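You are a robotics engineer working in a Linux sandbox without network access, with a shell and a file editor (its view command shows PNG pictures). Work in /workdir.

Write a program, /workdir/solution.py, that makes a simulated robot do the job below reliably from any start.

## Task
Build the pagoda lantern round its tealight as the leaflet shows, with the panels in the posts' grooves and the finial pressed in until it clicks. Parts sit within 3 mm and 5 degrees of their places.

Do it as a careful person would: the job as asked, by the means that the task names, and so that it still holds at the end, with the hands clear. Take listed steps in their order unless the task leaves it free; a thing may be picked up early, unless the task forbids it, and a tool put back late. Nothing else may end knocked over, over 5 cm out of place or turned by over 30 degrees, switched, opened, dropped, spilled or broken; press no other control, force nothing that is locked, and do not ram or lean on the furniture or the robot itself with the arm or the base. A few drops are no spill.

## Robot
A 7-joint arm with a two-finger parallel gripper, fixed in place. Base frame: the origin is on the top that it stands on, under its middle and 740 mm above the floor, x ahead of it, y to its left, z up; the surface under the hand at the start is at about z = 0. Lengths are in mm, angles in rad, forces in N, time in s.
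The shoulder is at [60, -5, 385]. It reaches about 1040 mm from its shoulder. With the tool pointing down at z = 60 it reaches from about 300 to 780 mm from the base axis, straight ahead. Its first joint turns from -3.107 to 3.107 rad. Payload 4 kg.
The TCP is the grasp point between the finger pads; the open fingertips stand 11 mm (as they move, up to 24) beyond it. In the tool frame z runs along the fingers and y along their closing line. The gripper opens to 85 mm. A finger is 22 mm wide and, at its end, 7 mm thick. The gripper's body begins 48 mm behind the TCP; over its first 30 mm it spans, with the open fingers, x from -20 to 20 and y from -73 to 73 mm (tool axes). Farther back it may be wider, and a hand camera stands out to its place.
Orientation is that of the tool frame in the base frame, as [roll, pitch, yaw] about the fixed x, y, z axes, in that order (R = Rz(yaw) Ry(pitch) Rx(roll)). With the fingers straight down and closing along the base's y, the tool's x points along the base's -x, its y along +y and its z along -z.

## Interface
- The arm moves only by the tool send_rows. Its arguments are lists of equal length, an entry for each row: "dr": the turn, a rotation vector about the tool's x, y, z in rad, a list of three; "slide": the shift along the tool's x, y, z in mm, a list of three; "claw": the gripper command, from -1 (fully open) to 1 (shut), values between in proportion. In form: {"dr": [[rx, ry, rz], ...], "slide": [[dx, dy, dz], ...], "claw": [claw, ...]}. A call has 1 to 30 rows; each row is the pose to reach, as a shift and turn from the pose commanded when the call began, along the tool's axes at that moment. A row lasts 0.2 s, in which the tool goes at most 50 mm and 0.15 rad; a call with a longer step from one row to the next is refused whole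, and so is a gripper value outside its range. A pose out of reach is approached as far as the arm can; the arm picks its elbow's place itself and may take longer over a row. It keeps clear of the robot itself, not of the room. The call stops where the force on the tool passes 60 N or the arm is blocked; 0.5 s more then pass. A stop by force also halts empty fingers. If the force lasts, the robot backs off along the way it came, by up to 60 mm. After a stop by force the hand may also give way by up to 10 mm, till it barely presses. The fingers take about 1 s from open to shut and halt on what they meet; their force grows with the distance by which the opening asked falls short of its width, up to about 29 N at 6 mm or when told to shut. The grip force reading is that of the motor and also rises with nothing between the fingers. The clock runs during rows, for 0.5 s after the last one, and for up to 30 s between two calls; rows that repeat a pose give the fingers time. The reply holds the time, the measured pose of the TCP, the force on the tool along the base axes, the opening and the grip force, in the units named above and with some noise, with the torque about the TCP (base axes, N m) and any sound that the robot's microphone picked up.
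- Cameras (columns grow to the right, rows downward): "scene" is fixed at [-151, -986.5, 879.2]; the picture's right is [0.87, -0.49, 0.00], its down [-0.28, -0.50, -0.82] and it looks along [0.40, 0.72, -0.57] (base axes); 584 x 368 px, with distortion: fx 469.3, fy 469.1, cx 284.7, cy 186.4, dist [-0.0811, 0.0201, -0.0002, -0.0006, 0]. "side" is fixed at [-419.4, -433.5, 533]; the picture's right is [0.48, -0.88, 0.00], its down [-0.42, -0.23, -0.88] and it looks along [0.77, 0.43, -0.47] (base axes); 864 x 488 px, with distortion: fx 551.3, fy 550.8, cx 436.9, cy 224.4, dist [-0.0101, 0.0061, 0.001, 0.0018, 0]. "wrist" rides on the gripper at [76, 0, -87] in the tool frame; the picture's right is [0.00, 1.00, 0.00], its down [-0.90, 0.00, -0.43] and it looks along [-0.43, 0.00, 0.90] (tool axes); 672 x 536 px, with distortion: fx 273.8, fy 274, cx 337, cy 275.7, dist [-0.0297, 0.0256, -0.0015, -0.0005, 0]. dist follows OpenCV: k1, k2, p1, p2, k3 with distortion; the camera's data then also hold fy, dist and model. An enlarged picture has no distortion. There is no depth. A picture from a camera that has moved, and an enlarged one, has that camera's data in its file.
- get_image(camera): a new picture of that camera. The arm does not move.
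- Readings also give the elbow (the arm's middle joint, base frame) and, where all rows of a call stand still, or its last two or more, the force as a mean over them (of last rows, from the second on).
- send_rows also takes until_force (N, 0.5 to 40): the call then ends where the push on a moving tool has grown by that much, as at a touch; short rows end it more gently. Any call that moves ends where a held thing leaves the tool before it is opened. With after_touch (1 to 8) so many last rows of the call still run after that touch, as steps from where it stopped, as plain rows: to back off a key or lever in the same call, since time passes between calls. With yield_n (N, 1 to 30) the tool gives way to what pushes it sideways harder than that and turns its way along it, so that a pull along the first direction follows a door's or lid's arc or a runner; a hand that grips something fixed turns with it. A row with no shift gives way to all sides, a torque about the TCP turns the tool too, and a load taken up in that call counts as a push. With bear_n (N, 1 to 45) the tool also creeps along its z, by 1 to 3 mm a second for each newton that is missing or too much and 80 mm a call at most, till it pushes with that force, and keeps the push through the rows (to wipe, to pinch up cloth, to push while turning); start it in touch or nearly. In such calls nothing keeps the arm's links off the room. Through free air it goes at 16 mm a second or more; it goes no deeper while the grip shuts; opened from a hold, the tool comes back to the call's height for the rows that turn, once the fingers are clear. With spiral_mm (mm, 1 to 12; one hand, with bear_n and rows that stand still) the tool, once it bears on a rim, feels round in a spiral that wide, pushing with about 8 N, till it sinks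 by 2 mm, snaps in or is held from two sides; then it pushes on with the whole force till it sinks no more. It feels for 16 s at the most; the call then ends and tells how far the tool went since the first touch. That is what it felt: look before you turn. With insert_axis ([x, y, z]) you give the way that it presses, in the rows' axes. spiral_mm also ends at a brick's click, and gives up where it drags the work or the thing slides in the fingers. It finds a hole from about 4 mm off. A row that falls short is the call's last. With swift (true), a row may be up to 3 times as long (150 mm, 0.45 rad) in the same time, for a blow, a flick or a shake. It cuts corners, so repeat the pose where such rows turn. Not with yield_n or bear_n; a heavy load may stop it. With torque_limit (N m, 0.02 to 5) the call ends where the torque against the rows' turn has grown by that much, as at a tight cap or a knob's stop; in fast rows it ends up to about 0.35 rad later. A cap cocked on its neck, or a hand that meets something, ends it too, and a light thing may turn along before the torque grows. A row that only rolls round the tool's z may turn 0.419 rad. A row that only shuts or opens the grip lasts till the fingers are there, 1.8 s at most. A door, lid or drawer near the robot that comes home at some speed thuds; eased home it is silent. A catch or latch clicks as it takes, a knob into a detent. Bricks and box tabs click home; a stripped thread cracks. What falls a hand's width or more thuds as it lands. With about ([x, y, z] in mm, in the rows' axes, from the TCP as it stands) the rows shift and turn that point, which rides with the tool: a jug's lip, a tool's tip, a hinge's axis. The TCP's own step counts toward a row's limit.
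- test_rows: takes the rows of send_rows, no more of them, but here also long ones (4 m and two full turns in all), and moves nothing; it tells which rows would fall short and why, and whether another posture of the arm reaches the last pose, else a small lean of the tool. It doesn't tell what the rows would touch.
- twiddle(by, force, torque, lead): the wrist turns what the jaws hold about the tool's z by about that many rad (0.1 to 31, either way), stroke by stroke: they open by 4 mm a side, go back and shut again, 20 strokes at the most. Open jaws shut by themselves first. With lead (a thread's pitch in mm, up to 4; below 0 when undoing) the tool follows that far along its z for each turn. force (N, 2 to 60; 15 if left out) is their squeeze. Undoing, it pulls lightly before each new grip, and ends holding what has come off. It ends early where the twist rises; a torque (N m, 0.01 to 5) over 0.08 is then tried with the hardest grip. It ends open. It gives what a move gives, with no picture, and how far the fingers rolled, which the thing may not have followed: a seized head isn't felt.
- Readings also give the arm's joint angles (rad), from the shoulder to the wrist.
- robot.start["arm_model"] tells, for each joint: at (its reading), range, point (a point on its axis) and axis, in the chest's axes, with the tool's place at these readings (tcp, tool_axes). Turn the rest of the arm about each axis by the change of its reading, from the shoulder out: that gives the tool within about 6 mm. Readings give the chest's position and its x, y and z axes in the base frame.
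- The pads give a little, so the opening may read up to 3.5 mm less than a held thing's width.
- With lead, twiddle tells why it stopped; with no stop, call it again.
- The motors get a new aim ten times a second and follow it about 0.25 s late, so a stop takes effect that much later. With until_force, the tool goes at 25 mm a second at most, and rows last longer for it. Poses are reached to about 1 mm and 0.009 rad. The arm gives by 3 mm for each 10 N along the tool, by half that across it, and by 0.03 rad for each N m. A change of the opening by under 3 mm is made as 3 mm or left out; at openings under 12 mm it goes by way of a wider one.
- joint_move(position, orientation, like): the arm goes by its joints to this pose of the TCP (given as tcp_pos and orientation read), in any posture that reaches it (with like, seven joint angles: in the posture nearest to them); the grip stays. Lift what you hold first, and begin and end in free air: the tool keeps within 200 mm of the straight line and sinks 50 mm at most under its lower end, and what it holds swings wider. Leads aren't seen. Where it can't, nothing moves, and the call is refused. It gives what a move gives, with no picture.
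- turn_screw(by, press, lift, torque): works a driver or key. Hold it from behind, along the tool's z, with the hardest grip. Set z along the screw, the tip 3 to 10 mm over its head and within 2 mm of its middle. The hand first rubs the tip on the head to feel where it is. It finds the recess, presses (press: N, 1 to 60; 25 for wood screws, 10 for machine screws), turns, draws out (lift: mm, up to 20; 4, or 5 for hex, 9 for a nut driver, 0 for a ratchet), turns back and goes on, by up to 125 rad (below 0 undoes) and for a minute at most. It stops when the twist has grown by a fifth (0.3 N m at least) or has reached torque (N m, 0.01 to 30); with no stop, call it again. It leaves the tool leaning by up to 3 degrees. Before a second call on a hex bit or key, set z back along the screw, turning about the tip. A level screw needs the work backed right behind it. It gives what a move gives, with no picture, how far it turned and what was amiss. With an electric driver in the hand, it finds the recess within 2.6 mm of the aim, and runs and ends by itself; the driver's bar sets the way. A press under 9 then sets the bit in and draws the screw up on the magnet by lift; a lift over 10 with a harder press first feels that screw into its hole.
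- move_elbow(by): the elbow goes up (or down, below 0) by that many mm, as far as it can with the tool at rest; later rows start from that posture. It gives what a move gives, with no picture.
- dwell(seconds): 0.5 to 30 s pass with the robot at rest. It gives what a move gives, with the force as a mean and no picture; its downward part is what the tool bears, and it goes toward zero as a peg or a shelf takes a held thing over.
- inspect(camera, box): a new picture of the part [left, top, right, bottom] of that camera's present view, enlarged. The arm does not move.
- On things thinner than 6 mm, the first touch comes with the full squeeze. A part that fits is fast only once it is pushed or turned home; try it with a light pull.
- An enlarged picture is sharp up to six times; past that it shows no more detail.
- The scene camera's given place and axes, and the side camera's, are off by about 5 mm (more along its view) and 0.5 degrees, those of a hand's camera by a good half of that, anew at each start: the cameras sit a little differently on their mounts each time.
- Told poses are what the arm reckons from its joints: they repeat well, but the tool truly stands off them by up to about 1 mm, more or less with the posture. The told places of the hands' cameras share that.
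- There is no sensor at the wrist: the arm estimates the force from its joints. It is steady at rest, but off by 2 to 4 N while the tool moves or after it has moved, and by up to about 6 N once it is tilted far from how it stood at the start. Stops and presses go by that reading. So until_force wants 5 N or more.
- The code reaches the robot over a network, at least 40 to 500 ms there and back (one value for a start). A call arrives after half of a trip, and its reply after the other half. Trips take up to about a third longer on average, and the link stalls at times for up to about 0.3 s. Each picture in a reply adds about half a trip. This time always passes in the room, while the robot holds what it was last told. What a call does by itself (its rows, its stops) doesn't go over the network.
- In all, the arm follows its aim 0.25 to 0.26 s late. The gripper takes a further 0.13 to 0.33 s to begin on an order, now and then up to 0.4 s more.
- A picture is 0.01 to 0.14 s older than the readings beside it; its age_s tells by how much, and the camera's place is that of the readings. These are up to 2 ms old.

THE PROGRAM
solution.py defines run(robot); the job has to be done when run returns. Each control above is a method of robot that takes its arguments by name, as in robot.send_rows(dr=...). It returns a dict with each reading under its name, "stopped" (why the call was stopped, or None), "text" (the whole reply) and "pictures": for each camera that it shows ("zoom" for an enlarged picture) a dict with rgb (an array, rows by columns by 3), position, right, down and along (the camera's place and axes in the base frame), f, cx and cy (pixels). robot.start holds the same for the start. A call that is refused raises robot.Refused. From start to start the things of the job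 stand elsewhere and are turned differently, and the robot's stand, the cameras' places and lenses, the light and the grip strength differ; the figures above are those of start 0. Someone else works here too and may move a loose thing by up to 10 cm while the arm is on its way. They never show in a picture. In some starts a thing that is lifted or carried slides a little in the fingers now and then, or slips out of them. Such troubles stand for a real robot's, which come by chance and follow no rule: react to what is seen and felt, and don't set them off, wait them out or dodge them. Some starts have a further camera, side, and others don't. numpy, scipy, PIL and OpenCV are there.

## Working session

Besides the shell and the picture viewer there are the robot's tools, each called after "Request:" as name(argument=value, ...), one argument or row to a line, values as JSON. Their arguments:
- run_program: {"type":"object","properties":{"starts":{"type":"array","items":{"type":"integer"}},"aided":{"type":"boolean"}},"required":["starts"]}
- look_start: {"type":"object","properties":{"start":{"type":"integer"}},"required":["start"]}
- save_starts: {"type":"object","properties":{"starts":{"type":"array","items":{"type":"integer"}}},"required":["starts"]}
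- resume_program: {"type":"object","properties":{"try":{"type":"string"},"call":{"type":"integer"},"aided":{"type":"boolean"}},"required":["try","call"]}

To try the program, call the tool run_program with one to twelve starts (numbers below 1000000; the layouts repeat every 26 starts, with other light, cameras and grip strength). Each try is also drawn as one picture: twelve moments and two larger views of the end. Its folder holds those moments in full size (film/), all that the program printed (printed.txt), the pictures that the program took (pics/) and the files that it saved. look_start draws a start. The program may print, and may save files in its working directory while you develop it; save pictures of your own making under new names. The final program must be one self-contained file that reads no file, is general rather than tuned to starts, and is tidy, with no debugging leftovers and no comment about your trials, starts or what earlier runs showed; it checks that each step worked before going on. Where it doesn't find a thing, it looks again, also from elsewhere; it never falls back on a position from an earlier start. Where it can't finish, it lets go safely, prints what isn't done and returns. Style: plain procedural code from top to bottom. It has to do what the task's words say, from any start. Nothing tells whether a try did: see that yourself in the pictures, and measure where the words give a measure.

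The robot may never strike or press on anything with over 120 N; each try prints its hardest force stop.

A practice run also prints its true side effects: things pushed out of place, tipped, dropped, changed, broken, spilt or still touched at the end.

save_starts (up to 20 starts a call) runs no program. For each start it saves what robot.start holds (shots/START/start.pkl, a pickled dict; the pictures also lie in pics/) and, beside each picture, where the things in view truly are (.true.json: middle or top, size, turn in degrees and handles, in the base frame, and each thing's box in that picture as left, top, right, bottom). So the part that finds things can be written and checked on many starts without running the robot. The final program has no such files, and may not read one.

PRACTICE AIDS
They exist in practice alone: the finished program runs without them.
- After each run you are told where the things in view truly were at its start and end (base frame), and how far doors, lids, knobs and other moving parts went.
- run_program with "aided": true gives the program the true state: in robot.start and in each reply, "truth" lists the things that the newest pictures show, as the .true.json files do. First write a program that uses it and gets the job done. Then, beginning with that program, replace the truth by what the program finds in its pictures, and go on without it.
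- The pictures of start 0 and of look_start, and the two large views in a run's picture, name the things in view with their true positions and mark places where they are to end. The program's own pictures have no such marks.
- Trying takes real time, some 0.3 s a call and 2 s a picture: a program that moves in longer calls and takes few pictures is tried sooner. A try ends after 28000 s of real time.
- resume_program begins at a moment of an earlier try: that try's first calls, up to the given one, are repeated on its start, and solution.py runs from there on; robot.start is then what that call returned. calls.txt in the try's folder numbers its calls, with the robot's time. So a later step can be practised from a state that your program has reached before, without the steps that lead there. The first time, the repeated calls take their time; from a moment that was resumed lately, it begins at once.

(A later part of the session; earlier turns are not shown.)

View /workdir/out/scene_0.png

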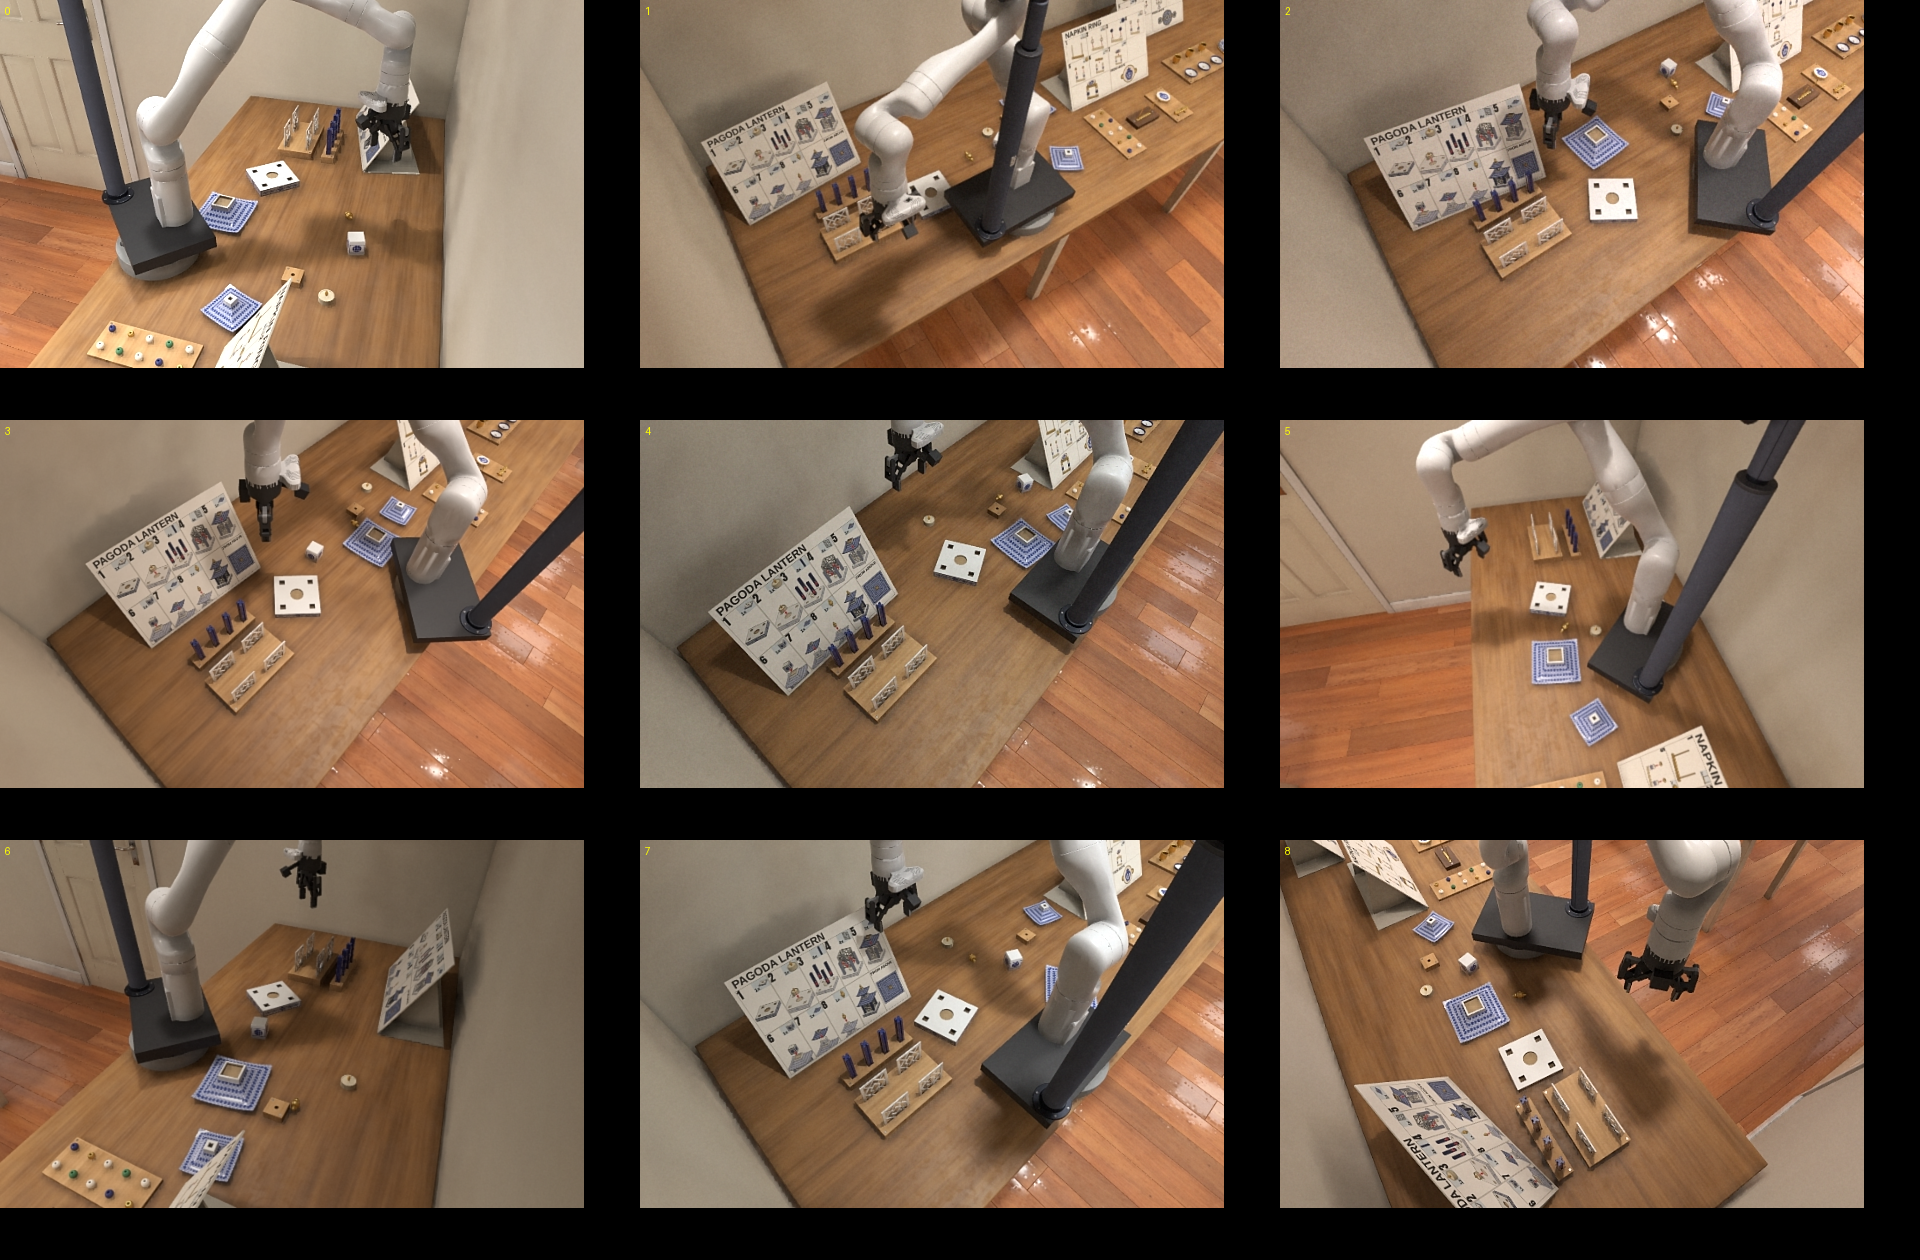

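View /workdir/out/scene_9.png

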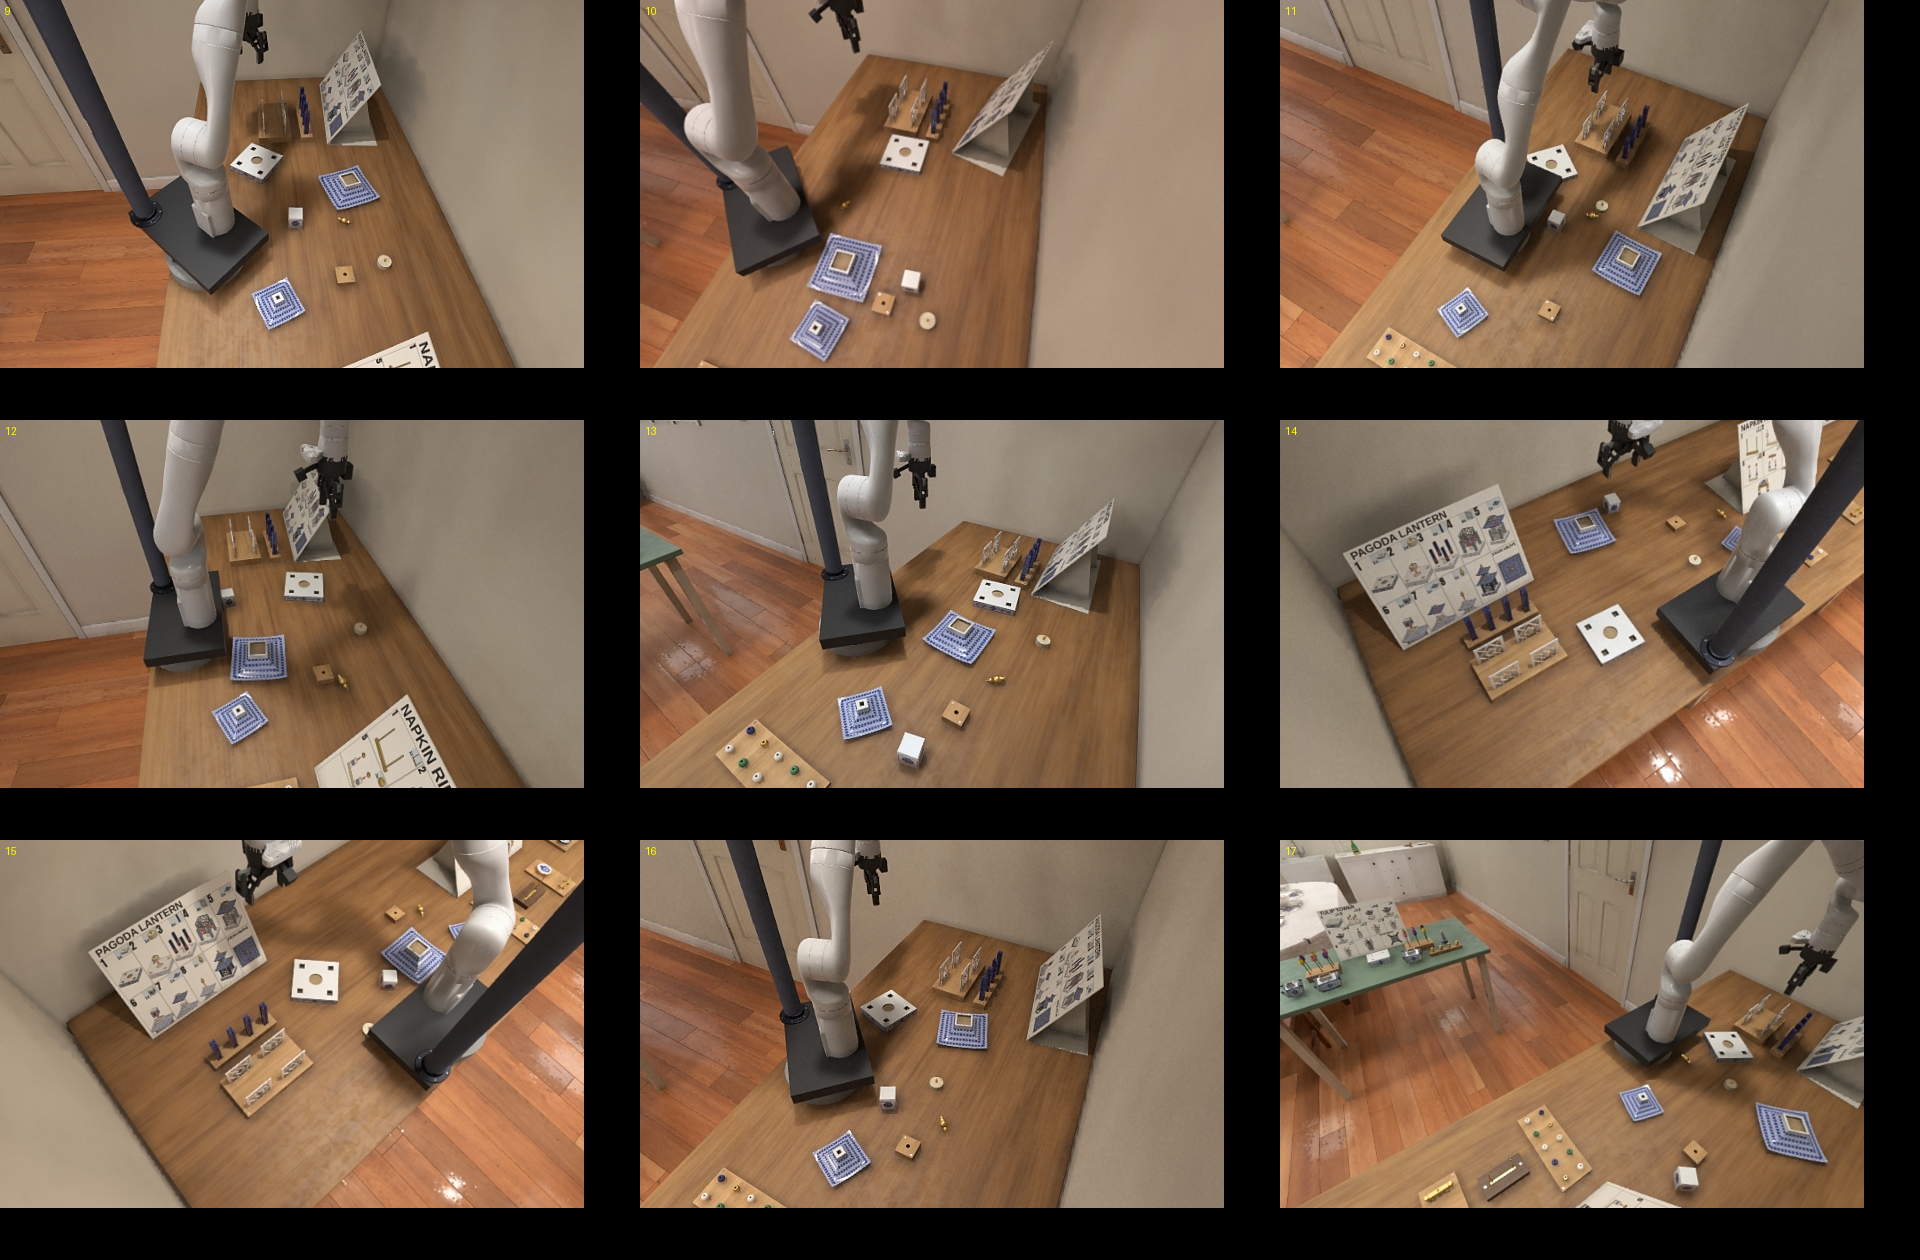

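View /workdir/out/scene_18.png

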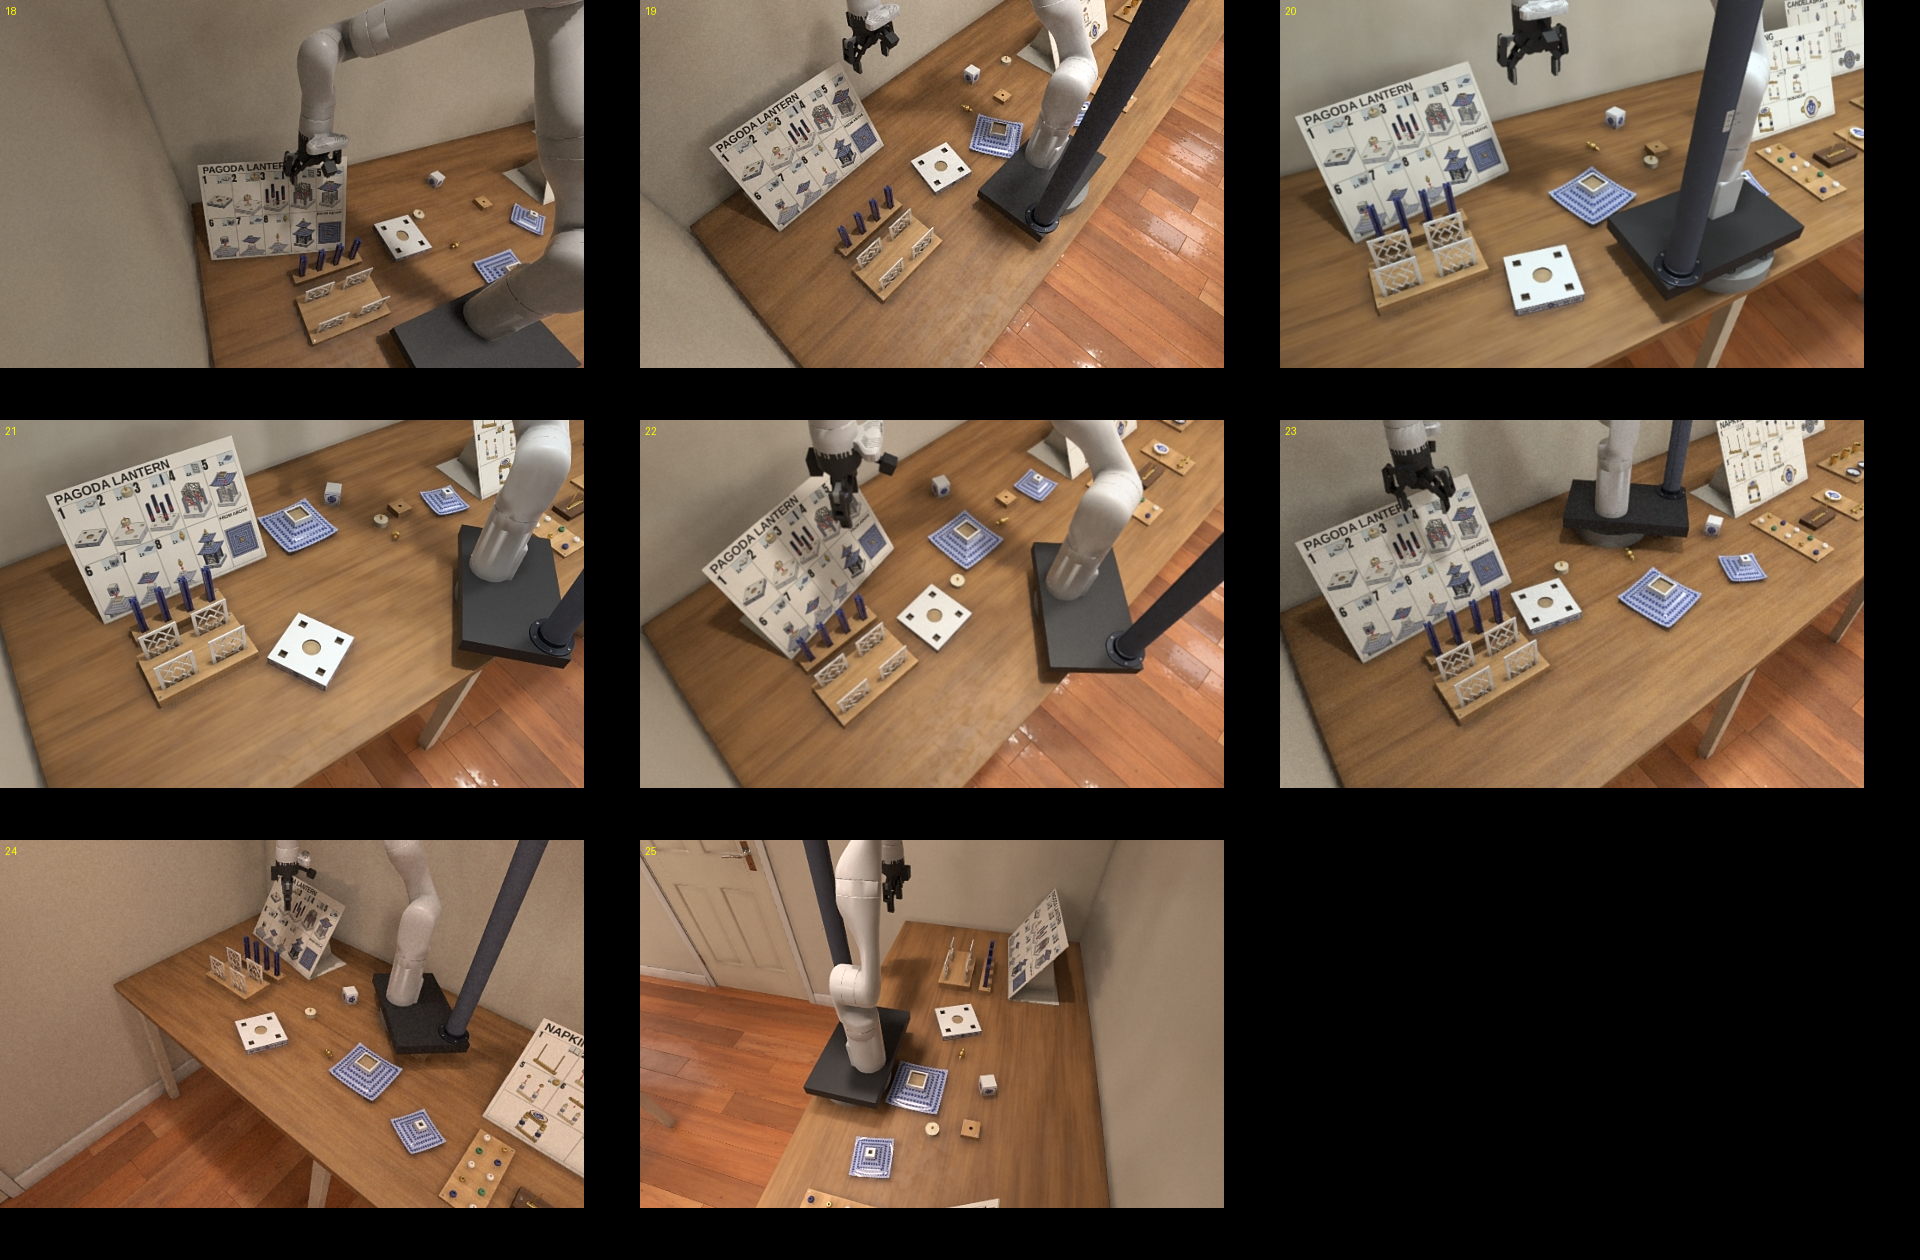

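```bash
cd /workdir; python3 -c "
import pickle, json, glob, numpy as np
for i in range(26):
    s=pickle.load(open(f'shots/{i}/start.pkl','rb'))
    th={}
    for f in sorted(glob.glob(f'shots/{i}/pics/*.true.json')):
        for t in json.load(open(f))['things']:
            th[(t['name'],tuple(t['centre']))]=t
    o=f'{i:2d} '
    for n in ['plinth','tealight','large','upper','small','finial','leaflet']:
        ts=[t for t in th.values() if n in t['name']]
        o+=(f'{n[:3]} {ts[0][\"centre\"][0]:4.0f},{ts[0][\"centre\"][1]:4.0f} y{ts[0][\"yaw\"]:4.0f} r{np.hypot(*ts[0][\"centre\"][:2]):3.0f}| ' if ts else ' '*25+'| ')
    ps=[t for t in th.values() if 'post' in t['name']]
    o+=str([(int(t['centre'][0]),int(t['centre'][1])) for t in sorted(ps,key=lambda t:np.hypot(*t['centre'][:2]))][::3])+str(ps[0]['yaw'] if ps else '')
    print(o, s['tcp_pos'], s['chest position'], list(s['pictures']))
    print('     ',set((t['name'],tuple(t['size']),t['tilt']) for t in th.values()) if i in (0,5,11) else '', s['joint angles'])
"
```

```text
 0 pli  427, 152 y -95 r453| tea  302,-365 y -46 r474| lar  218,  61 y-138 r226| upp  468,-255 y 151 r533| sma   89,-285 y -66 r299| fin  533,-130 y  32 r549|                          | [(660, 173), (775, 287)]-135.0 [575.5, -200.3, 258.6] [-0.1, -0.1, 384.8] ['scene', 'wrist', 'side']
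      {('small roof', (104.0, 104.0, 45.0), 0), ('lantern plinth', (136.0, 136.0, 24.0), 0), ('upper storey', (42.0, 42.0, 50.0), 0), ('grooved post', (16.0, 16.0, 116.0), 0), ('battery tealight', (38.0, 38.0, 33.0), 0), ('fretwork panel', (79.0, 3.0, 98.0), 0), ('large roof', (156.0, 156.0, 54.0), 0), ('brass finial', (22.0, 22.0, 48.0), 105)} [0.01, 0.778, 0.728, 1.346, -0.524, 1.213, -2.386]
 1 pli  183, 224 y  -3 r289| tea  311, -95 y  92 r325| lar  345,-306 y-178 r461| upp  241, -97 y -57 r260| sma   73,-261 y-121 r271| fin  251,  25 y-128 r252|                          | [(295, 389), (295, 551)]-90.0 [-51.3, 472.2, 349.8] [-0.1, -0.1, 385.0] ['scene', 'wrist', 'side']
       [1.724, 0.469, -0.119, 1.435, 0.056, 1.243, 1.292]
 2 pli  348, 153 y -79 r380| tea  165,-152 y 157 r224| lar  426, -51 y  50 r429| upp  208,-428 y -38 r476| sma    4,-290 y -13 r290| fin  178,-368 y 174 r409| lea  784, 152 y-144 r799| [(590, 173), (704, 287)]-135.0 [522.7, 123.8, 264.8] [-0.1, -0.1, 384.9] ['scene', 'wrist', 'side']
       [-0.19, 0.661, -0.738, 1.592, 0.487, 1.08, 2.466]
 3 pli  428,  20 y 180 r428| tea  133,-457 y -46 r476| lar  152,-187 y-131 r241| upp  361,-139 y-124 r387| sma   37,-332 y -38 r334| fin  206,-277 y  39 r345| lea  760, -32 y-139 r761| [(590, 102), (704, 216)]-135.0 [512.4, 0.7, 318.3] [-0.0, -0.0, 385.0] ['scene', 'wrist', 'side']
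       [-0.7, 0.757, -1.258, 1.592, 0.737, 1.34, 2.485]
 4 pli  327, 166 y -65 r367| tea  521,  95 y  -8 r530| lar  223, -38 y -97 r226| upp  378,-273 y 156 r466| sma  172,-236 y-105 r292| fin  410,-165 y -43 r442| lea  486, 591 y -89 r765| [(345, 489), (345, 651)]-90.0 [470.5, 231.7, 303.6] [-0.1, 0.0, 384.8] ['scene', 'wrist', 'side']
       [0.202, 0.527, -0.48, 1.564, 0.262, 1.115, 2.4]
 5 pli  396,  25 y 116 r397| tea  180,  53 y-168 r188| lar  231, 231 y 127 r327|                          | sma   23, 331 y -25 r332| fin  280, 102 y 128 r298|                          | [(455, -236), (570, -351)]135.0 [526.5, 231.4, 299.4] [-0.1, -0.1, 384.9] ['scene', 'wrist', 'side']
      {('small roof', (104.0, 104.0, 45.0), 0), ('lantern plinth', (136.0, 136.0, 24.0), 0), ('grooved post', (16.0, 16.0, 116.0), 0), ('battery tealight', (38.0, 38.0, 33.0), 0), ('fretwork panel', (79.0, 3.0, 98.0), 0), ('large roof', (156.0, 156.0, 54.0), 0), ('brass finial', (22.0, 22.0, 48.0), 105)} [0.176, 0.642, -0.492, 1.384, 0.309, 1.192, 2.443]
 6 pli  348, 103 y   5 r363| tea  394,-322 y -29 r509| lar  125,-218 y-127 r251| upp  251, -50 y-121 r256| sma   29,-402 y  55 r403| fin  243,-337 y   7 r415| lea  783, -75 y-129 r787| [(590, 102), (704, 216)]-135.0 [526.9, 245.1, 274.8] [-0.1, 0.2, 384.7] ['scene', 'wrist', 'side']
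       [0.197, 0.686, -0.503, 1.398, 0.342, 1.145, 2.396]
 7 pli  320, 136 y-164 r348| tea  537, -82 y  12 r543| lar  138,-227 y -53 r266| upp  329,-170 y  64 r370| sma  414,-445 y-105 r608| fin  432, -93 y  16 r442| lea  551, 366 y -92 r661| [(345, 289), (345, 451)]-90.0 [509.8, 154.4, 264.7] [0.1, 0.1, 384.7] ['scene', 'wrist', 'side']
       [-0.113, 0.646, -0.716, 1.606, 0.468, 1.066, 2.407]
 8 pli  448, 142 y 130 r470| tea  300,-233 y -52 r380| lar  337, -58 y -49 r342| upp  184,-133 y  60 r227| sma   49,-315 y-110 r319| fin  250,  50 y-123 r255|                          | [(590, 173), (704, 287)]-135.0 [367.8, 400.0, 336.2] [0.0, 0.1, 384.8] ['scene', 'wrist', 'side']
       [0.942, 0.517, 0.049, 1.395, -0.026, 1.232, 2.251]
 9 pli  358, 143 y -80 r386| tea  301,-401 y  24 r501| lar  471,-169 y 150 r500| upp  251,-120 y -51 r278| sma   20,-250 y-113 r251| fin  350,-238 y -20 r423|                          | [(590, 102), (704, 216)]-135.0 [475.4, 264.0, 330.5] [-0.1, -0.2, 384.8] ['scene', 'wrist', 'side']
       [0.3, 0.534, -0.426, 1.442, 0.227, 1.215, 2.389]
10 pli  460,  69 y  47 r465| tea  271,-426 y 100 r505| lar  144,-202 y-133 r248| upp  280,-326 y  50 r430| sma   32,-320 y-145 r322| fin  210, -21 y  73 r211|                          | [(590, 102), (704, 216)]-135.0 [421.5, 333.2, 295.6] [0.1, -0.0, 384.7] ['scene', 'wrist', 'side']
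       [0.641, 0.536, -0.159, 1.511, 0.091, 1.101, 2.323]
11 pli   39, 294 y  49 r297| tea  258, 230 y   2 r346| lar  408,  87 y -93 r417| upp  159, 107 y-177 r192| sma   65,-270 y-112 r278| fin  243, 186 y 142 r306| lea  490, 423 y -92 r647| [(245, 439), (245, 601)]-90.0 [131.5, 440.3, 325.0] [-0.2, -0.1, 384.8] ['scene', 'wrist', 'side']
      {('small roof', (104.0, 104.0, 45.0), 0), ('lantern plinth', (136.0, 136.0, 24.0), 0), ('upper storey', (42.0, 42.0, 50.0), 0), ('grooved post', (16.0, 16.0, 116.0), 0), ('battery tealight', (38.0, 38.0, 33.0), 0), ('fretwork panel', (79.0, 3.0, 98.0), 0), ('leaflet', (420.0, 193.0, 265.0), 0), ('large roof', (156.0, 156.0, 54.0), 0), ('brass finial', (22.0, 22.0, 48.0), 105)} [1.337, 0.403, -0.098, 1.621, 0.042, 1.119, 1.693]
12 pli  416, 178 y -15 r452| tea  542, -58 y-145 r545| lar  209,-107 y -98 r235| upp  141, 154 y -84 r209| sma  136,-285 y 115 r316| fin  423,-237 y -25 r485|                          | [(345, 389), (345, 551)]-90.0 [449.3, 97.5, 352.8] [0.0, 0.0, 385.0] ['scene', 'wrist', 'side']
       [-0.311, 0.368, -0.756, 1.695, 0.271, 1.185, 2.625]
13 pli  466,  44 y  54 r468| tea  507,-180 y-105 r538| lar  280,-105 y 132 r299| upp   82,-401 y -32 r409| sma   -4,-288 y-173 r288| fin  319,-271 y-152 r419|                          | [(590, 102), (704, 216)]-135.0 [261.7, 340.5, 253.8] [-0.1, 0.1, 384.8] ['scene', 'wrist', 'side']
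       [0.909, 0.403, -0.166, 1.902, 0.087, 0.843, 2.021]
14 pli  159, 333 y  -4 r369| tea  225, -45 y-158 r229| lar  513, 175 y 168 r542| upp  558,  33 y  79 r559| sma  195,-232 y -75 r303| fin  327,-271 y-125 r425|                          | [(345, 489), (345, 651)]-90.0 [434.5, 126.8, 296.6] [-0.1, -0.0, 385.0] ['scene', 'wrist', 'side']
       [-0.269, 0.456, -0.827, 1.82, 0.387, 1.033, 2.431]
15 pli  356, 182 y -46 r400| tea  137, 176 y -94 r223| lar  223,-125 y -89 r256| upp  211,  18 y -43 r212| sma  159,-329 y-114 r365| fin  334,-286 y 112 r440| lea  614, 449 y -91 r761| [(345, 389), (345, 551)]-90.0 [479.0, 255.9, 339.4] [0.1, 0.0, 385.0] ['scene', 'wrist', 'side']
       [0.25, 0.534, -0.483, 1.426, 0.251, 1.243, 2.384]
16 pli  238, 196 y-155 r308| tea  290,-141 y  40 r322| lar  443,  35 y 154 r444| upp  148,-156 y -17 r215| sma   -2,-280 y-161 r280| fin  265,-270 y-135 r378|                          | [(554, 137), (669, 252)]-135.0 [269.3, 463.3, 294.5] [0.1, -0.2, 384.8] ['scene', 'wrist', 'side']
       [1.072, 0.571, -0.119, 1.452, 0.072, 1.124, 1.939]
17 pli  209, 244 y  55 r321| tea  314,  91 y -43 r327| lar  510,  77 y 129 r516| upp  404,-285 y 137 r494| sma  179,-204 y-109 r271| fin  156,  62 y -45 r168| lea  527, 565 y -90 r773| [(345, 389), (345, 551)]-90.0 [272.3, 357.7, 276.6] [0.1, 0.2, 384.8] ['scene', 'wrist', 'side']
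       [0.927, 0.405, -0.145, 1.805, 0.07, 0.937, 2.04]
18 pli  358,  -9 y  88 r358| tea  416,-126 y -18 r435| lar  118,-244 y -93 r271| upp  530,-296 y -82 r607| sma  259,-507 y  31 r569| fin  272,-168 y-122 r320| lea  529, 368 y-104 r644| [(345, 189), (345, 351)]-90.0 [482.6, 283.3, 270.1] [-0.1, 0.1, 384.7] ['scene', 'wrist', 'side']
       [0.389, 0.621, -0.33, 1.484, 0.216, 1.073, 2.375]
19 pli  282, 183 y 166 r336| tea  433,-373 y-120 r572| lar  231, -40 y -63 r234| upp  471,-203 y-179 r513| sma   75,-326 y-129 r335| fin  383, -71 y-117 r390| lea  576, 448 y -89 r730| [(295, 389), (295, 551)]-90.0 [493.1, 227.8, 337.9] [0.1, -0.1, 384.9] ['scene', 'wrist', 'side']
       [0.152, 0.545, -0.543, 1.433, 0.286, 1.244, 2.421]
20 pli  101, 375 y 169 r388| tea  334, -54 y 138 r338| lar  284, 156 y  17 r324| upp  552, -73 y-161 r557| sma  143,-202 y-103 r247| fin  470,  50 y-105 r473| lea  526, 528 y -77 r745| [(345, 489), (345, 651)]-90.0 [355.2, 266.4, 329.1] [-0.2, 0.1, 384.8] ['scene', 'wrist', 'side']
       [0.595, 0.3, -0.178, 1.768, 0.059, 1.079, 2.349]
21 pli  412, 248 y 164 r481| tea  311,-203 y -49 r371| lar  525,-132 y  46 r541| upp  453,-265 y-178 r525| sma  141,-335 y-147 r363| fin  267,-161 y-137 r312|                          | [(660, 173), (775, 287)]-135.0 [523.6, -232.7, 309.6] [0.1, -0.1, 385.0] ['scene', 'wrist', 'side']
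       [-0.169, 0.6, 0.506, 1.403, -0.297, 1.213, -2.436]
22 pli  375,  54 y-129 r379| tea  314, -60 y 178 r320| lar  289,-207 y  45 r355| upp  363,-404 y  28 r543| sma   57,-440 y  51 r444| fin  180,-281 y -26 r334| lea  689, -49 y-123 r691| [(554, 66), (669, 181)]-135.0 [546.6, -2.1, 351.7] [0.3, -0.0, 384.7] ['scene', 'wrist', 'side']
       [-0.621, 0.749, -1.192, 1.403, 0.691, 1.443, 2.583]
23 pli  376,-138 y-147 r401| tea  226,-119 y -31 r255| lar  306, 148 y 145 r340| upp   -4, 308 y  73 r308| sma  158, 376 y 105 r408| fin  142,  64 y  81 r156| lea  387,-456 y 138 r598| [(455, -236), (570, -351)]135.0 [378.1, -390.2, 286.1] [-0.0, -0.0, 384.8] ['scene', 'wrist', 'side']
       [-0.846, 0.562, 0.068, 1.489, -0.042, 1.093, -2.217]
24 pli  512,  59 y-162 r515| tea  344, -34 y   2 r346| lar  203, 227 y 134 r305| upp  199,-105 y-170 r225| sma  103, 431 y 106 r443| fin  304, 151 y-117 r339| lea  366,-459 y 122 r587| [(455, -236), (570, -351)]135.0 [416.0, -308.7, 284.0] [-0.2, 0.0, 384.8] ['scene', 'wrist', 'side']
       [-0.613, 0.497, 0.155, 1.614, -0.086, 1.037, -2.347]
25 pli  271, 291 y -66 r398| tea  274,-126 y 172 r302| lar  200,  -1 y -91 r200| upp  404,  42 y 110 r406| sma  138,-237 y -80 r274| fin  309, 152 y-146 r344|                          | [(345, 489), (345, 651)]-90.0 [13.8, 459.9, 350.3] [0.1, 0.1, 384.9] ['scene', 'wrist', 'side']
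       [1.59, 0.414, -0.115, 1.518, 0.049, 1.21, 1.431]
```

Request:
look_start(
  start=21,
)

```text
clock: 0.0
tcp_pos: [523.6, -232.7, 309.6]
orientation: [-3.141, 0.002, 3.141]
wrist_force: [0.0, 0.0, 0.0]
ft_torque: [0.0, 0.0, 0.0]
finger_gap: 85.1
grasp_force: 0.0
joint angles: [-0.169, 0.6, 0.506, 1.403, -0.297, 1.213, -2.436]
elbow: [295.9, -46.8, 730.0]
chest position: [0.1, -0.1, 385.0]
chest axes: [[1.0, 0.0, 0.0], [0.0, 1.0, 0.0], [0.0, 0.0, 1.0]]
pictures: runs/003_start21/pics/000_scene.png, runs/003_start21/pics/000_wrist.png, runs/003_start21/pics/000_side.png
```

```bash
cd /workdir; cat > dev/lib0.py <<'EOF'
import numpy as np, cv2, pickle, time
from scipy.spatial.transform import Rotation as Rot

S = {}

def note(r):
    S['r'] = r
    S['p'] = np.array(r['tcp_pos'], float)
    S['R'] = Rot.from_euler('xyz', r['orientation']).as_matrix()
    return r

def down(yaw, lean=0.0):
    """tool down; tool x points along yaw; lean>0 tips the fingers toward -x(tool)"""
    c, s = np.cos(yaw), np.sin(yaw)
    R = np.array([[c, s, 0], [s, -c, 0], [0, 0, -1.0]])
    return R @ Rot.from_euler('y', -lean).as_matrix()

def rows_to(p, R, step=40.0, turn=0.14):
    d = S['R'].T @ (np.array(p, float) - S['p'])
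    w = Rot.from_matrix(S['R'].T @ R).as_rotvec()
    n = int(max(1, np.ceil(np.linalg.norm(d) / step), np.ceil(np.linalg.norm(w) / turn)))
    return d, w, n

def go(p, R=None, claw=None, step=40.0, hold=0, **kw):
    robot = S['robot']
    R = S['R'] if R is None else R
    if claw is not None: S['claw'] = claw
    while True:
        d, w, n = rows_to(p, R, step)
        m = min(n, 30 - hold)
        f = [(i + 1) / n for i in range(m)] + [m / n] * hold
        r = note(robot.send_rows(dr=[(w * k).tolist() for k in f], slide=[(d * k).tolist() for k in f], claw=[S['claw']] * len(f), **kw))
        if m == n or r['stopped']: return r

def show(r, tag=''):
    print(tag, 't', r['clock'], r['tcp_pos'], r['orientation'], 'F', r['wrist_force'], 'gap', r['finger_gap'], r['grasp_force'], r['stopped'], r['joint angles'])

def begin(robot):
    S['robot'] = robot; S['claw'] = -1.0
    note(robot.start)

def thing(name, r=None):
    return [t for t in (r or S['robot'].start)['truth'] if name in t['name']]
EOF
cat dev/lib0.py > solution.py; cat >> solution.py <<'EOF'

def run(robot):
    begin(robot)
    print(robot.start.keys()); print(robot.start['truth'])
    print(dir(robot))
    r = robot.inspect(camera='scene', box=[40, 10, 280, 210])
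    print(r['text'])
    r = robot.inspect(camera='scene', box=[120, 140, 270, 290])
    r = go([420, 120, 330], down(np.radians(180)))
    print(r['text'], r.keys(), r['pictures'].keys())
    show(r)
    r = go([520, 220, 300], down(np.radians(135)))
    show(r)
    r = robot.get_image(camera='wrist')
    print(r['text'])
    r = go([640, 130, 300], down(np.radians(135), 0.5))
    show(r)
    r = robot.get_image(camera='wrist')
    r = robot.inspect(camera='wrist', box=[168, 100, 504, 368])
    print(r['text'], {k: v for k, v in r['pictures']['zoom'].items() if k != 'rgb'}, r['pictures']['zoom']['rgb'].shape)
EOF
```

```text
(no output)
```

Request:
run_program(
  starts=[21],
  aided=true,
)

```text
start 21: the program ran to its end; ended at 7 s after 8 calls; force stops 0; side effects: none; picture: runs/004_start21/film.png
truly, at the start (base frame, mm): lantern plinth middle [412.0, 248.0, 12.0], turned 164.0 degrees; battery tealight middle [311.0, -203.0, 17.0], turned -49.0 degrees; grooved post middle [775.0, 287.0, 66.0], turned -135.0 degrees; fretwork panel middle [651.0, 390.0, 57.0], turned -135.0 degrees; grooved post middle [737.0, 249.0, 66.0], turned -135.0 degrees; fretwork panel middle [572.0, 310.0, 57.0], turned -135.0 degrees; grooved post middle [699.0, 211.0, 66.0], turned -135.0 degrees; fretwork panel middle [708.0, 333.0, 57.0], turned -135.0 degrees; grooved post middle [660.0, 173.0, 66.0], turned -135.0 degrees; fretwork panel middle [629.0, 254.0, 57.0], turned -135.0 degrees; large roof middle [525.0, -132.0, 27.0], turned 46.0 degrees; upper storey middle [453.0, -265.0, 25.0], turned -178.0 degrees; small roof middle [141.0, -335.0, 23.0], turned -147.0 degrees; brass finial middle [267.0, -161.0, 10.0], turned -137.0 degrees
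truly, at the end (base frame, mm): lantern plinth middle [412.0, 248.0, 12.0], turned 164.0 degrees; battery tealight middle [311.0, -203.0, 17.0], turned -49.0 degrees; grooved post middle [775.0, 287.0, 66.0], turned -135.0 degrees; fretwork panel middle [651.0, 390.0, 57.0], turned -135.0 degrees; grooved post middle [737.0, 249.0, 66.0], turned -135.0 degrees; fretwork panel middle [572.0, 310.0, 57.0], turned -135.0 degrees; grooved post middle [699.0, 211.0, 66.0], turned -135.0 degrees; fretwork panel middle [708.0, 333.0, 57.0], turned -135.0 degrees; grooved post middle [660.0, 173.0, 66.0], turned -135.0 degrees; fretwork panel middle [629.0, 254.0, 57.0], turned -135.0 degrees; large roof middle [525.0, -132.0, 27.0], turned 46.0 degrees; upper storey middle [453.0, -265.0, 25.0], turned -178.0 degrees; small roof middle [141.0, -335.0, 23.0], turned -147.0 degrees; brass finial middle [267.0, -161.0, 10.0], turned -137.0 degrees; leaflet middle [795.0, 68.0, 133.0], turned -136.0 degrees
: 0, 'foot_top_z': [8.0, 106.0]}, {'name': 'large roof', 'centre': [525.0, -132.0, 27.0], 'size': [156.0, 156.0, 54.0], 'yaw': 46.0, 'tilt': 0, 'foot_top_z': [0.0, 54.0]}, {'name': 'upper storey', 'centre': [453.0, -265.0, 25.0], 'size': [42.0, 42.0, 50.0], 'yaw': -178.0, 'tilt': 0, 'foot_top_z': [0.0, 50.0]}, {'name': 'small roof', 'centre': [141.0, -335.0, 23.0], 'size': [104.0, 104.0, 45.0], 'yaw': -147.0, 'tilt': 0, 'foot_top_z': [0.0, 45.0]}, {'name': 'brass finial', 'centre': [267.0, -161.0, 10.0], 'size': [22.0, 22.0, 48.0], 'yaw': -137.0, 'tilt': 105, 'foot_top_z': [-9.0, 29.0]}]
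['Refused', '__class__', '__delattr__', '__dict__', '__dir__', '__doc__', '__eq__', '__firstlineno__', '__format__', '__ge__', '__getattr__', '__getattribute__', '__getstate__', '__gt__', '__hash__', '__init__', '__init_subclass__', '__le__', '__lt__', '__module__', '__ne__', '__new__', '__reduce__', '__reduce_ex__', '__repr__', '__setattr__', '__sizeof__', '__static_attributes__', '__str__', '__subclasshook__', '__weakref__', '_answer', '_n', 'start']
1.80 times; it has an f, cx and cy of its own
clock: 3.1
tcp_pos: [420.1, 120.9, 330.2]
orientation: [-3.14, 0.002, 3.14]
wrist_force: [-1.0, -0.6, -0.8]
ft_torque: [0.32, -0.17, 0.1]
finger_gap: 85.1
grasp_force: 0.1
joint angles: [1.122, 0.368, 1.075, 1.854, -0.356, 1.129, -3.063]
elbow: [135.9, 137.8, 775.1]
joints allow a turn about the tool's z of: [0.873, -6.283]
chest position: [0.1, -0.1, 385.0]
chest axes: [[1.0, 0.0, 0.0], [0.0, 1.0, 0.0], [0.0, 0.0, 1.0]] dict_keys(['stopped', 'text', 'clock', 'tcp_pos', 'orientation', 'wrist_force', 'ft_torque', 'finger_gap', 'grasp_force', 'joint angles', 'elbow', "joints allow a turn about the tool's z of", 'chest position', 'chest axes', 'truth', 'pictures']) dict_keys([])
 t 3.1 [420.1, 120.9, 330.2] [-3.14, 0.002, 3.14] F [-1.0, -0.6, -0.8] gap 85.1 0.1 None [1.122, 0.368, 1.075, 1.854, -0.356, 1.129, -3.063]
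 t 5.1 [491.2, 190.6, 308.0] [3.14, -0.002, 2.586] F [-0.7, 0.4, 0.7] gap 85.1 0.1 None [1.089, 1.332, 2.068, 1.597, -1.288, 2.047, -3.06]
taken
 t 6.1 [500.0, 184.8, 307.7] [-3.138, 0.026, 2.578] F [-0.7, 0.8, -0.4] gap 85.1 0.1 None [1.073, 1.356, 2.098, 1.59, -1.311, 2.053, -3.063]
1.98 times; it has an f, cx and cy of its own {'position': array([433. , 227.3, 392.5]), 'right': array([ 0.5346,  0.8452, -0.003 ]), 'down': array([ 0.7533, -0.4748,  0.4552]), 'along': array([ 0.3832, -0.2455, -0.8904]), 'f': 542.4, 'cx': 337.5, 'cy': 351.0, 'age_s': 0.03} (538, 672, 3)
```

```bash
cd /workdir; ls runs/004_start21 runs/004_start21/pics; cat runs/004_start21/calls.txt | cut -c1-300; head -c 1500 runs/004_start21/printed.txt
```

```text
runs/004_start21:
calls.txt
film
film.png
pics
printed.txt
solution.py

runs/004_start21/pics:
000_scene.json
000_scene.png
000_side.json
000_side.png
000_wrist.json
000_wrist.png
001_zoom.json
001_zoom.png
002_zoom.json
002_zoom.png
006_wrist.json
006_wrist.png
008_wrist.json
008_wrist.png
009_zoom.json
009_zoom.png
1 0.1 s inspect
2 0.3 s inspect
3 3.1 s send_rows
4 5.1 s send_rows
5 5.2 s get_image
6 6.1 s send_rows
7 6.3 s get_image
8 6.5 s inspect
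dict_keys(['stopped', 'text', 'clock', 'tcp_pos', 'orientation', 'wrist_force', 'ft_torque', 'finger_gap', 'grasp_force', 'joint angles', 'elbow', 'chest position', 'chest axes', 'truth', 'pictures', 'arm_model'])
[{'name': 'lantern plinth', 'centre': [412.0, 248.0, 12.0], 'size': [136.0, 136.0, 24.0], 'yaw': 164.0, 'tilt': 0, 'foot_top_z': [0.0, 24.0]}, {'name': 'battery tealight', 'centre': [311.0, -203.0, 17.0], 'size': [38.0, 38.0, 33.0], 'yaw': -49.0, 'tilt': 0, 'foot_top_z': [0.0, 33.0]}, {'name': 'grooved post', 'centre': [775.0, 287.0, 66.0], 'size': [16.0, 16.0, 116.0], 'yaw': -135.0, 'tilt': 0, 'foot_top_z': [8.0, 124.0]}, {'name': 'fretwork panel', 'centre': [651.0, 390.0, 57.0], 'size': [79.0, 3.0, 98.0], 'yaw': -135.0, 'tilt': 0, 'foot_top_z': [8.0, 106.0]}, {'name': 'grooved post', 'centre': [737.0, 249.0, 66.0], 'size': [16.0, 16.0, 116.0], 'yaw': -135.0, 'tilt': 0, 'foot_top_z': [8.0, 124.0]}, {'name': 'fretwork panel', 'centre': [572.0, 310.0, 57.0], 'size': [79.0, 3.0, 98.0], 'yaw': -135.0, 'tilt': 0, 'foot_top_z': [8.0, 106.0]}, {'name': 'grooved post', 'centre': [699.0, 211.0, 66.0], 'size': [16.0, 16.0, 116.0], 'yaw': -135.0, 'tilt': 0, 'foot_top_z': [8.0, 124.0]}, {'name': 'fretwork panel', 'centre': [708.0, 333.0, 57.0], 'size': [79.0, 3.0, 98.0], 'yaw': -135.0, 'tilt': 0, 'foot_top_z': [8.0, 106.0]}, {'name': 'grooved post', 'centre': [660.0, 173.0, 66.0], 'size': [16.0, 16.0, 116.0], 'yaw': -135.0, 'tilt': 0, 'foot_top_z': [8.0, 124.0]}, {'name': 'fre
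```

View /workdir/runs/004_start21/film.png

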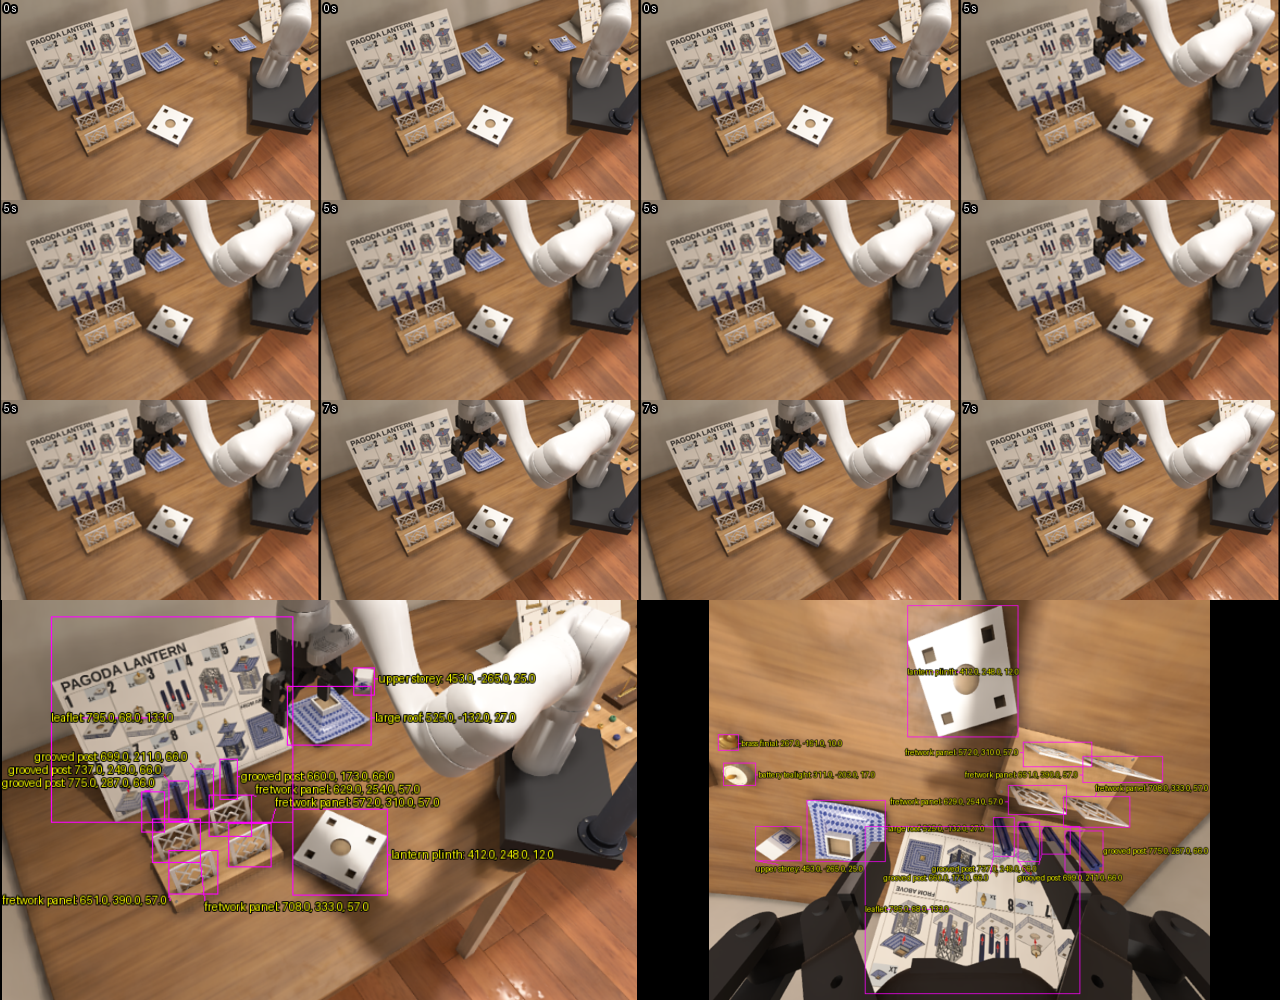

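```bash
cd /workdir; python3 -c "
from PIL import Image
a=Image.open('runs/004_start21/pics/001_zoom.png'); b=Image.open('runs/004_start21/pics/002_zoom.png'); print(a.size,b.size)
W=Image.new('RGB',(a.width*2+b.width*2,max(a.height,b.height)*2)); W.paste(a.resize((a.width*2,a.height*2),Image.LANCZOS),(0,0)); W.paste(b.resize((b.width*2,b.height*2),Image.LANCZOS),(a.width*2,0)); W.save('out/a.png')"; cat runs/004_start21/pics/00[12]_zoom.json
```

```text
(584, 372) (584, 372)
{"position": [342.9, 790.9, 842.9], "right": [-0.9744, -0.2247, 0.0], "down": [-0.1753, 0.7604, -0.6254], "along": [0.1405, -0.6094, -0.7803], "f": 847.0, "cx": 524.0, "cy": 328.6, "age_s": 0.032}{"position": [342.9, 790.9, 842.9], "right": [-0.9744, -0.2247, 0.0], "down": [-0.1753, 0.7604, -0.6254], "along": [0.1405, -0.6094, -0.7803], "f": 1149.5, "cx": 514.3, "cy": 114.7, "age_s": 0.026}
```

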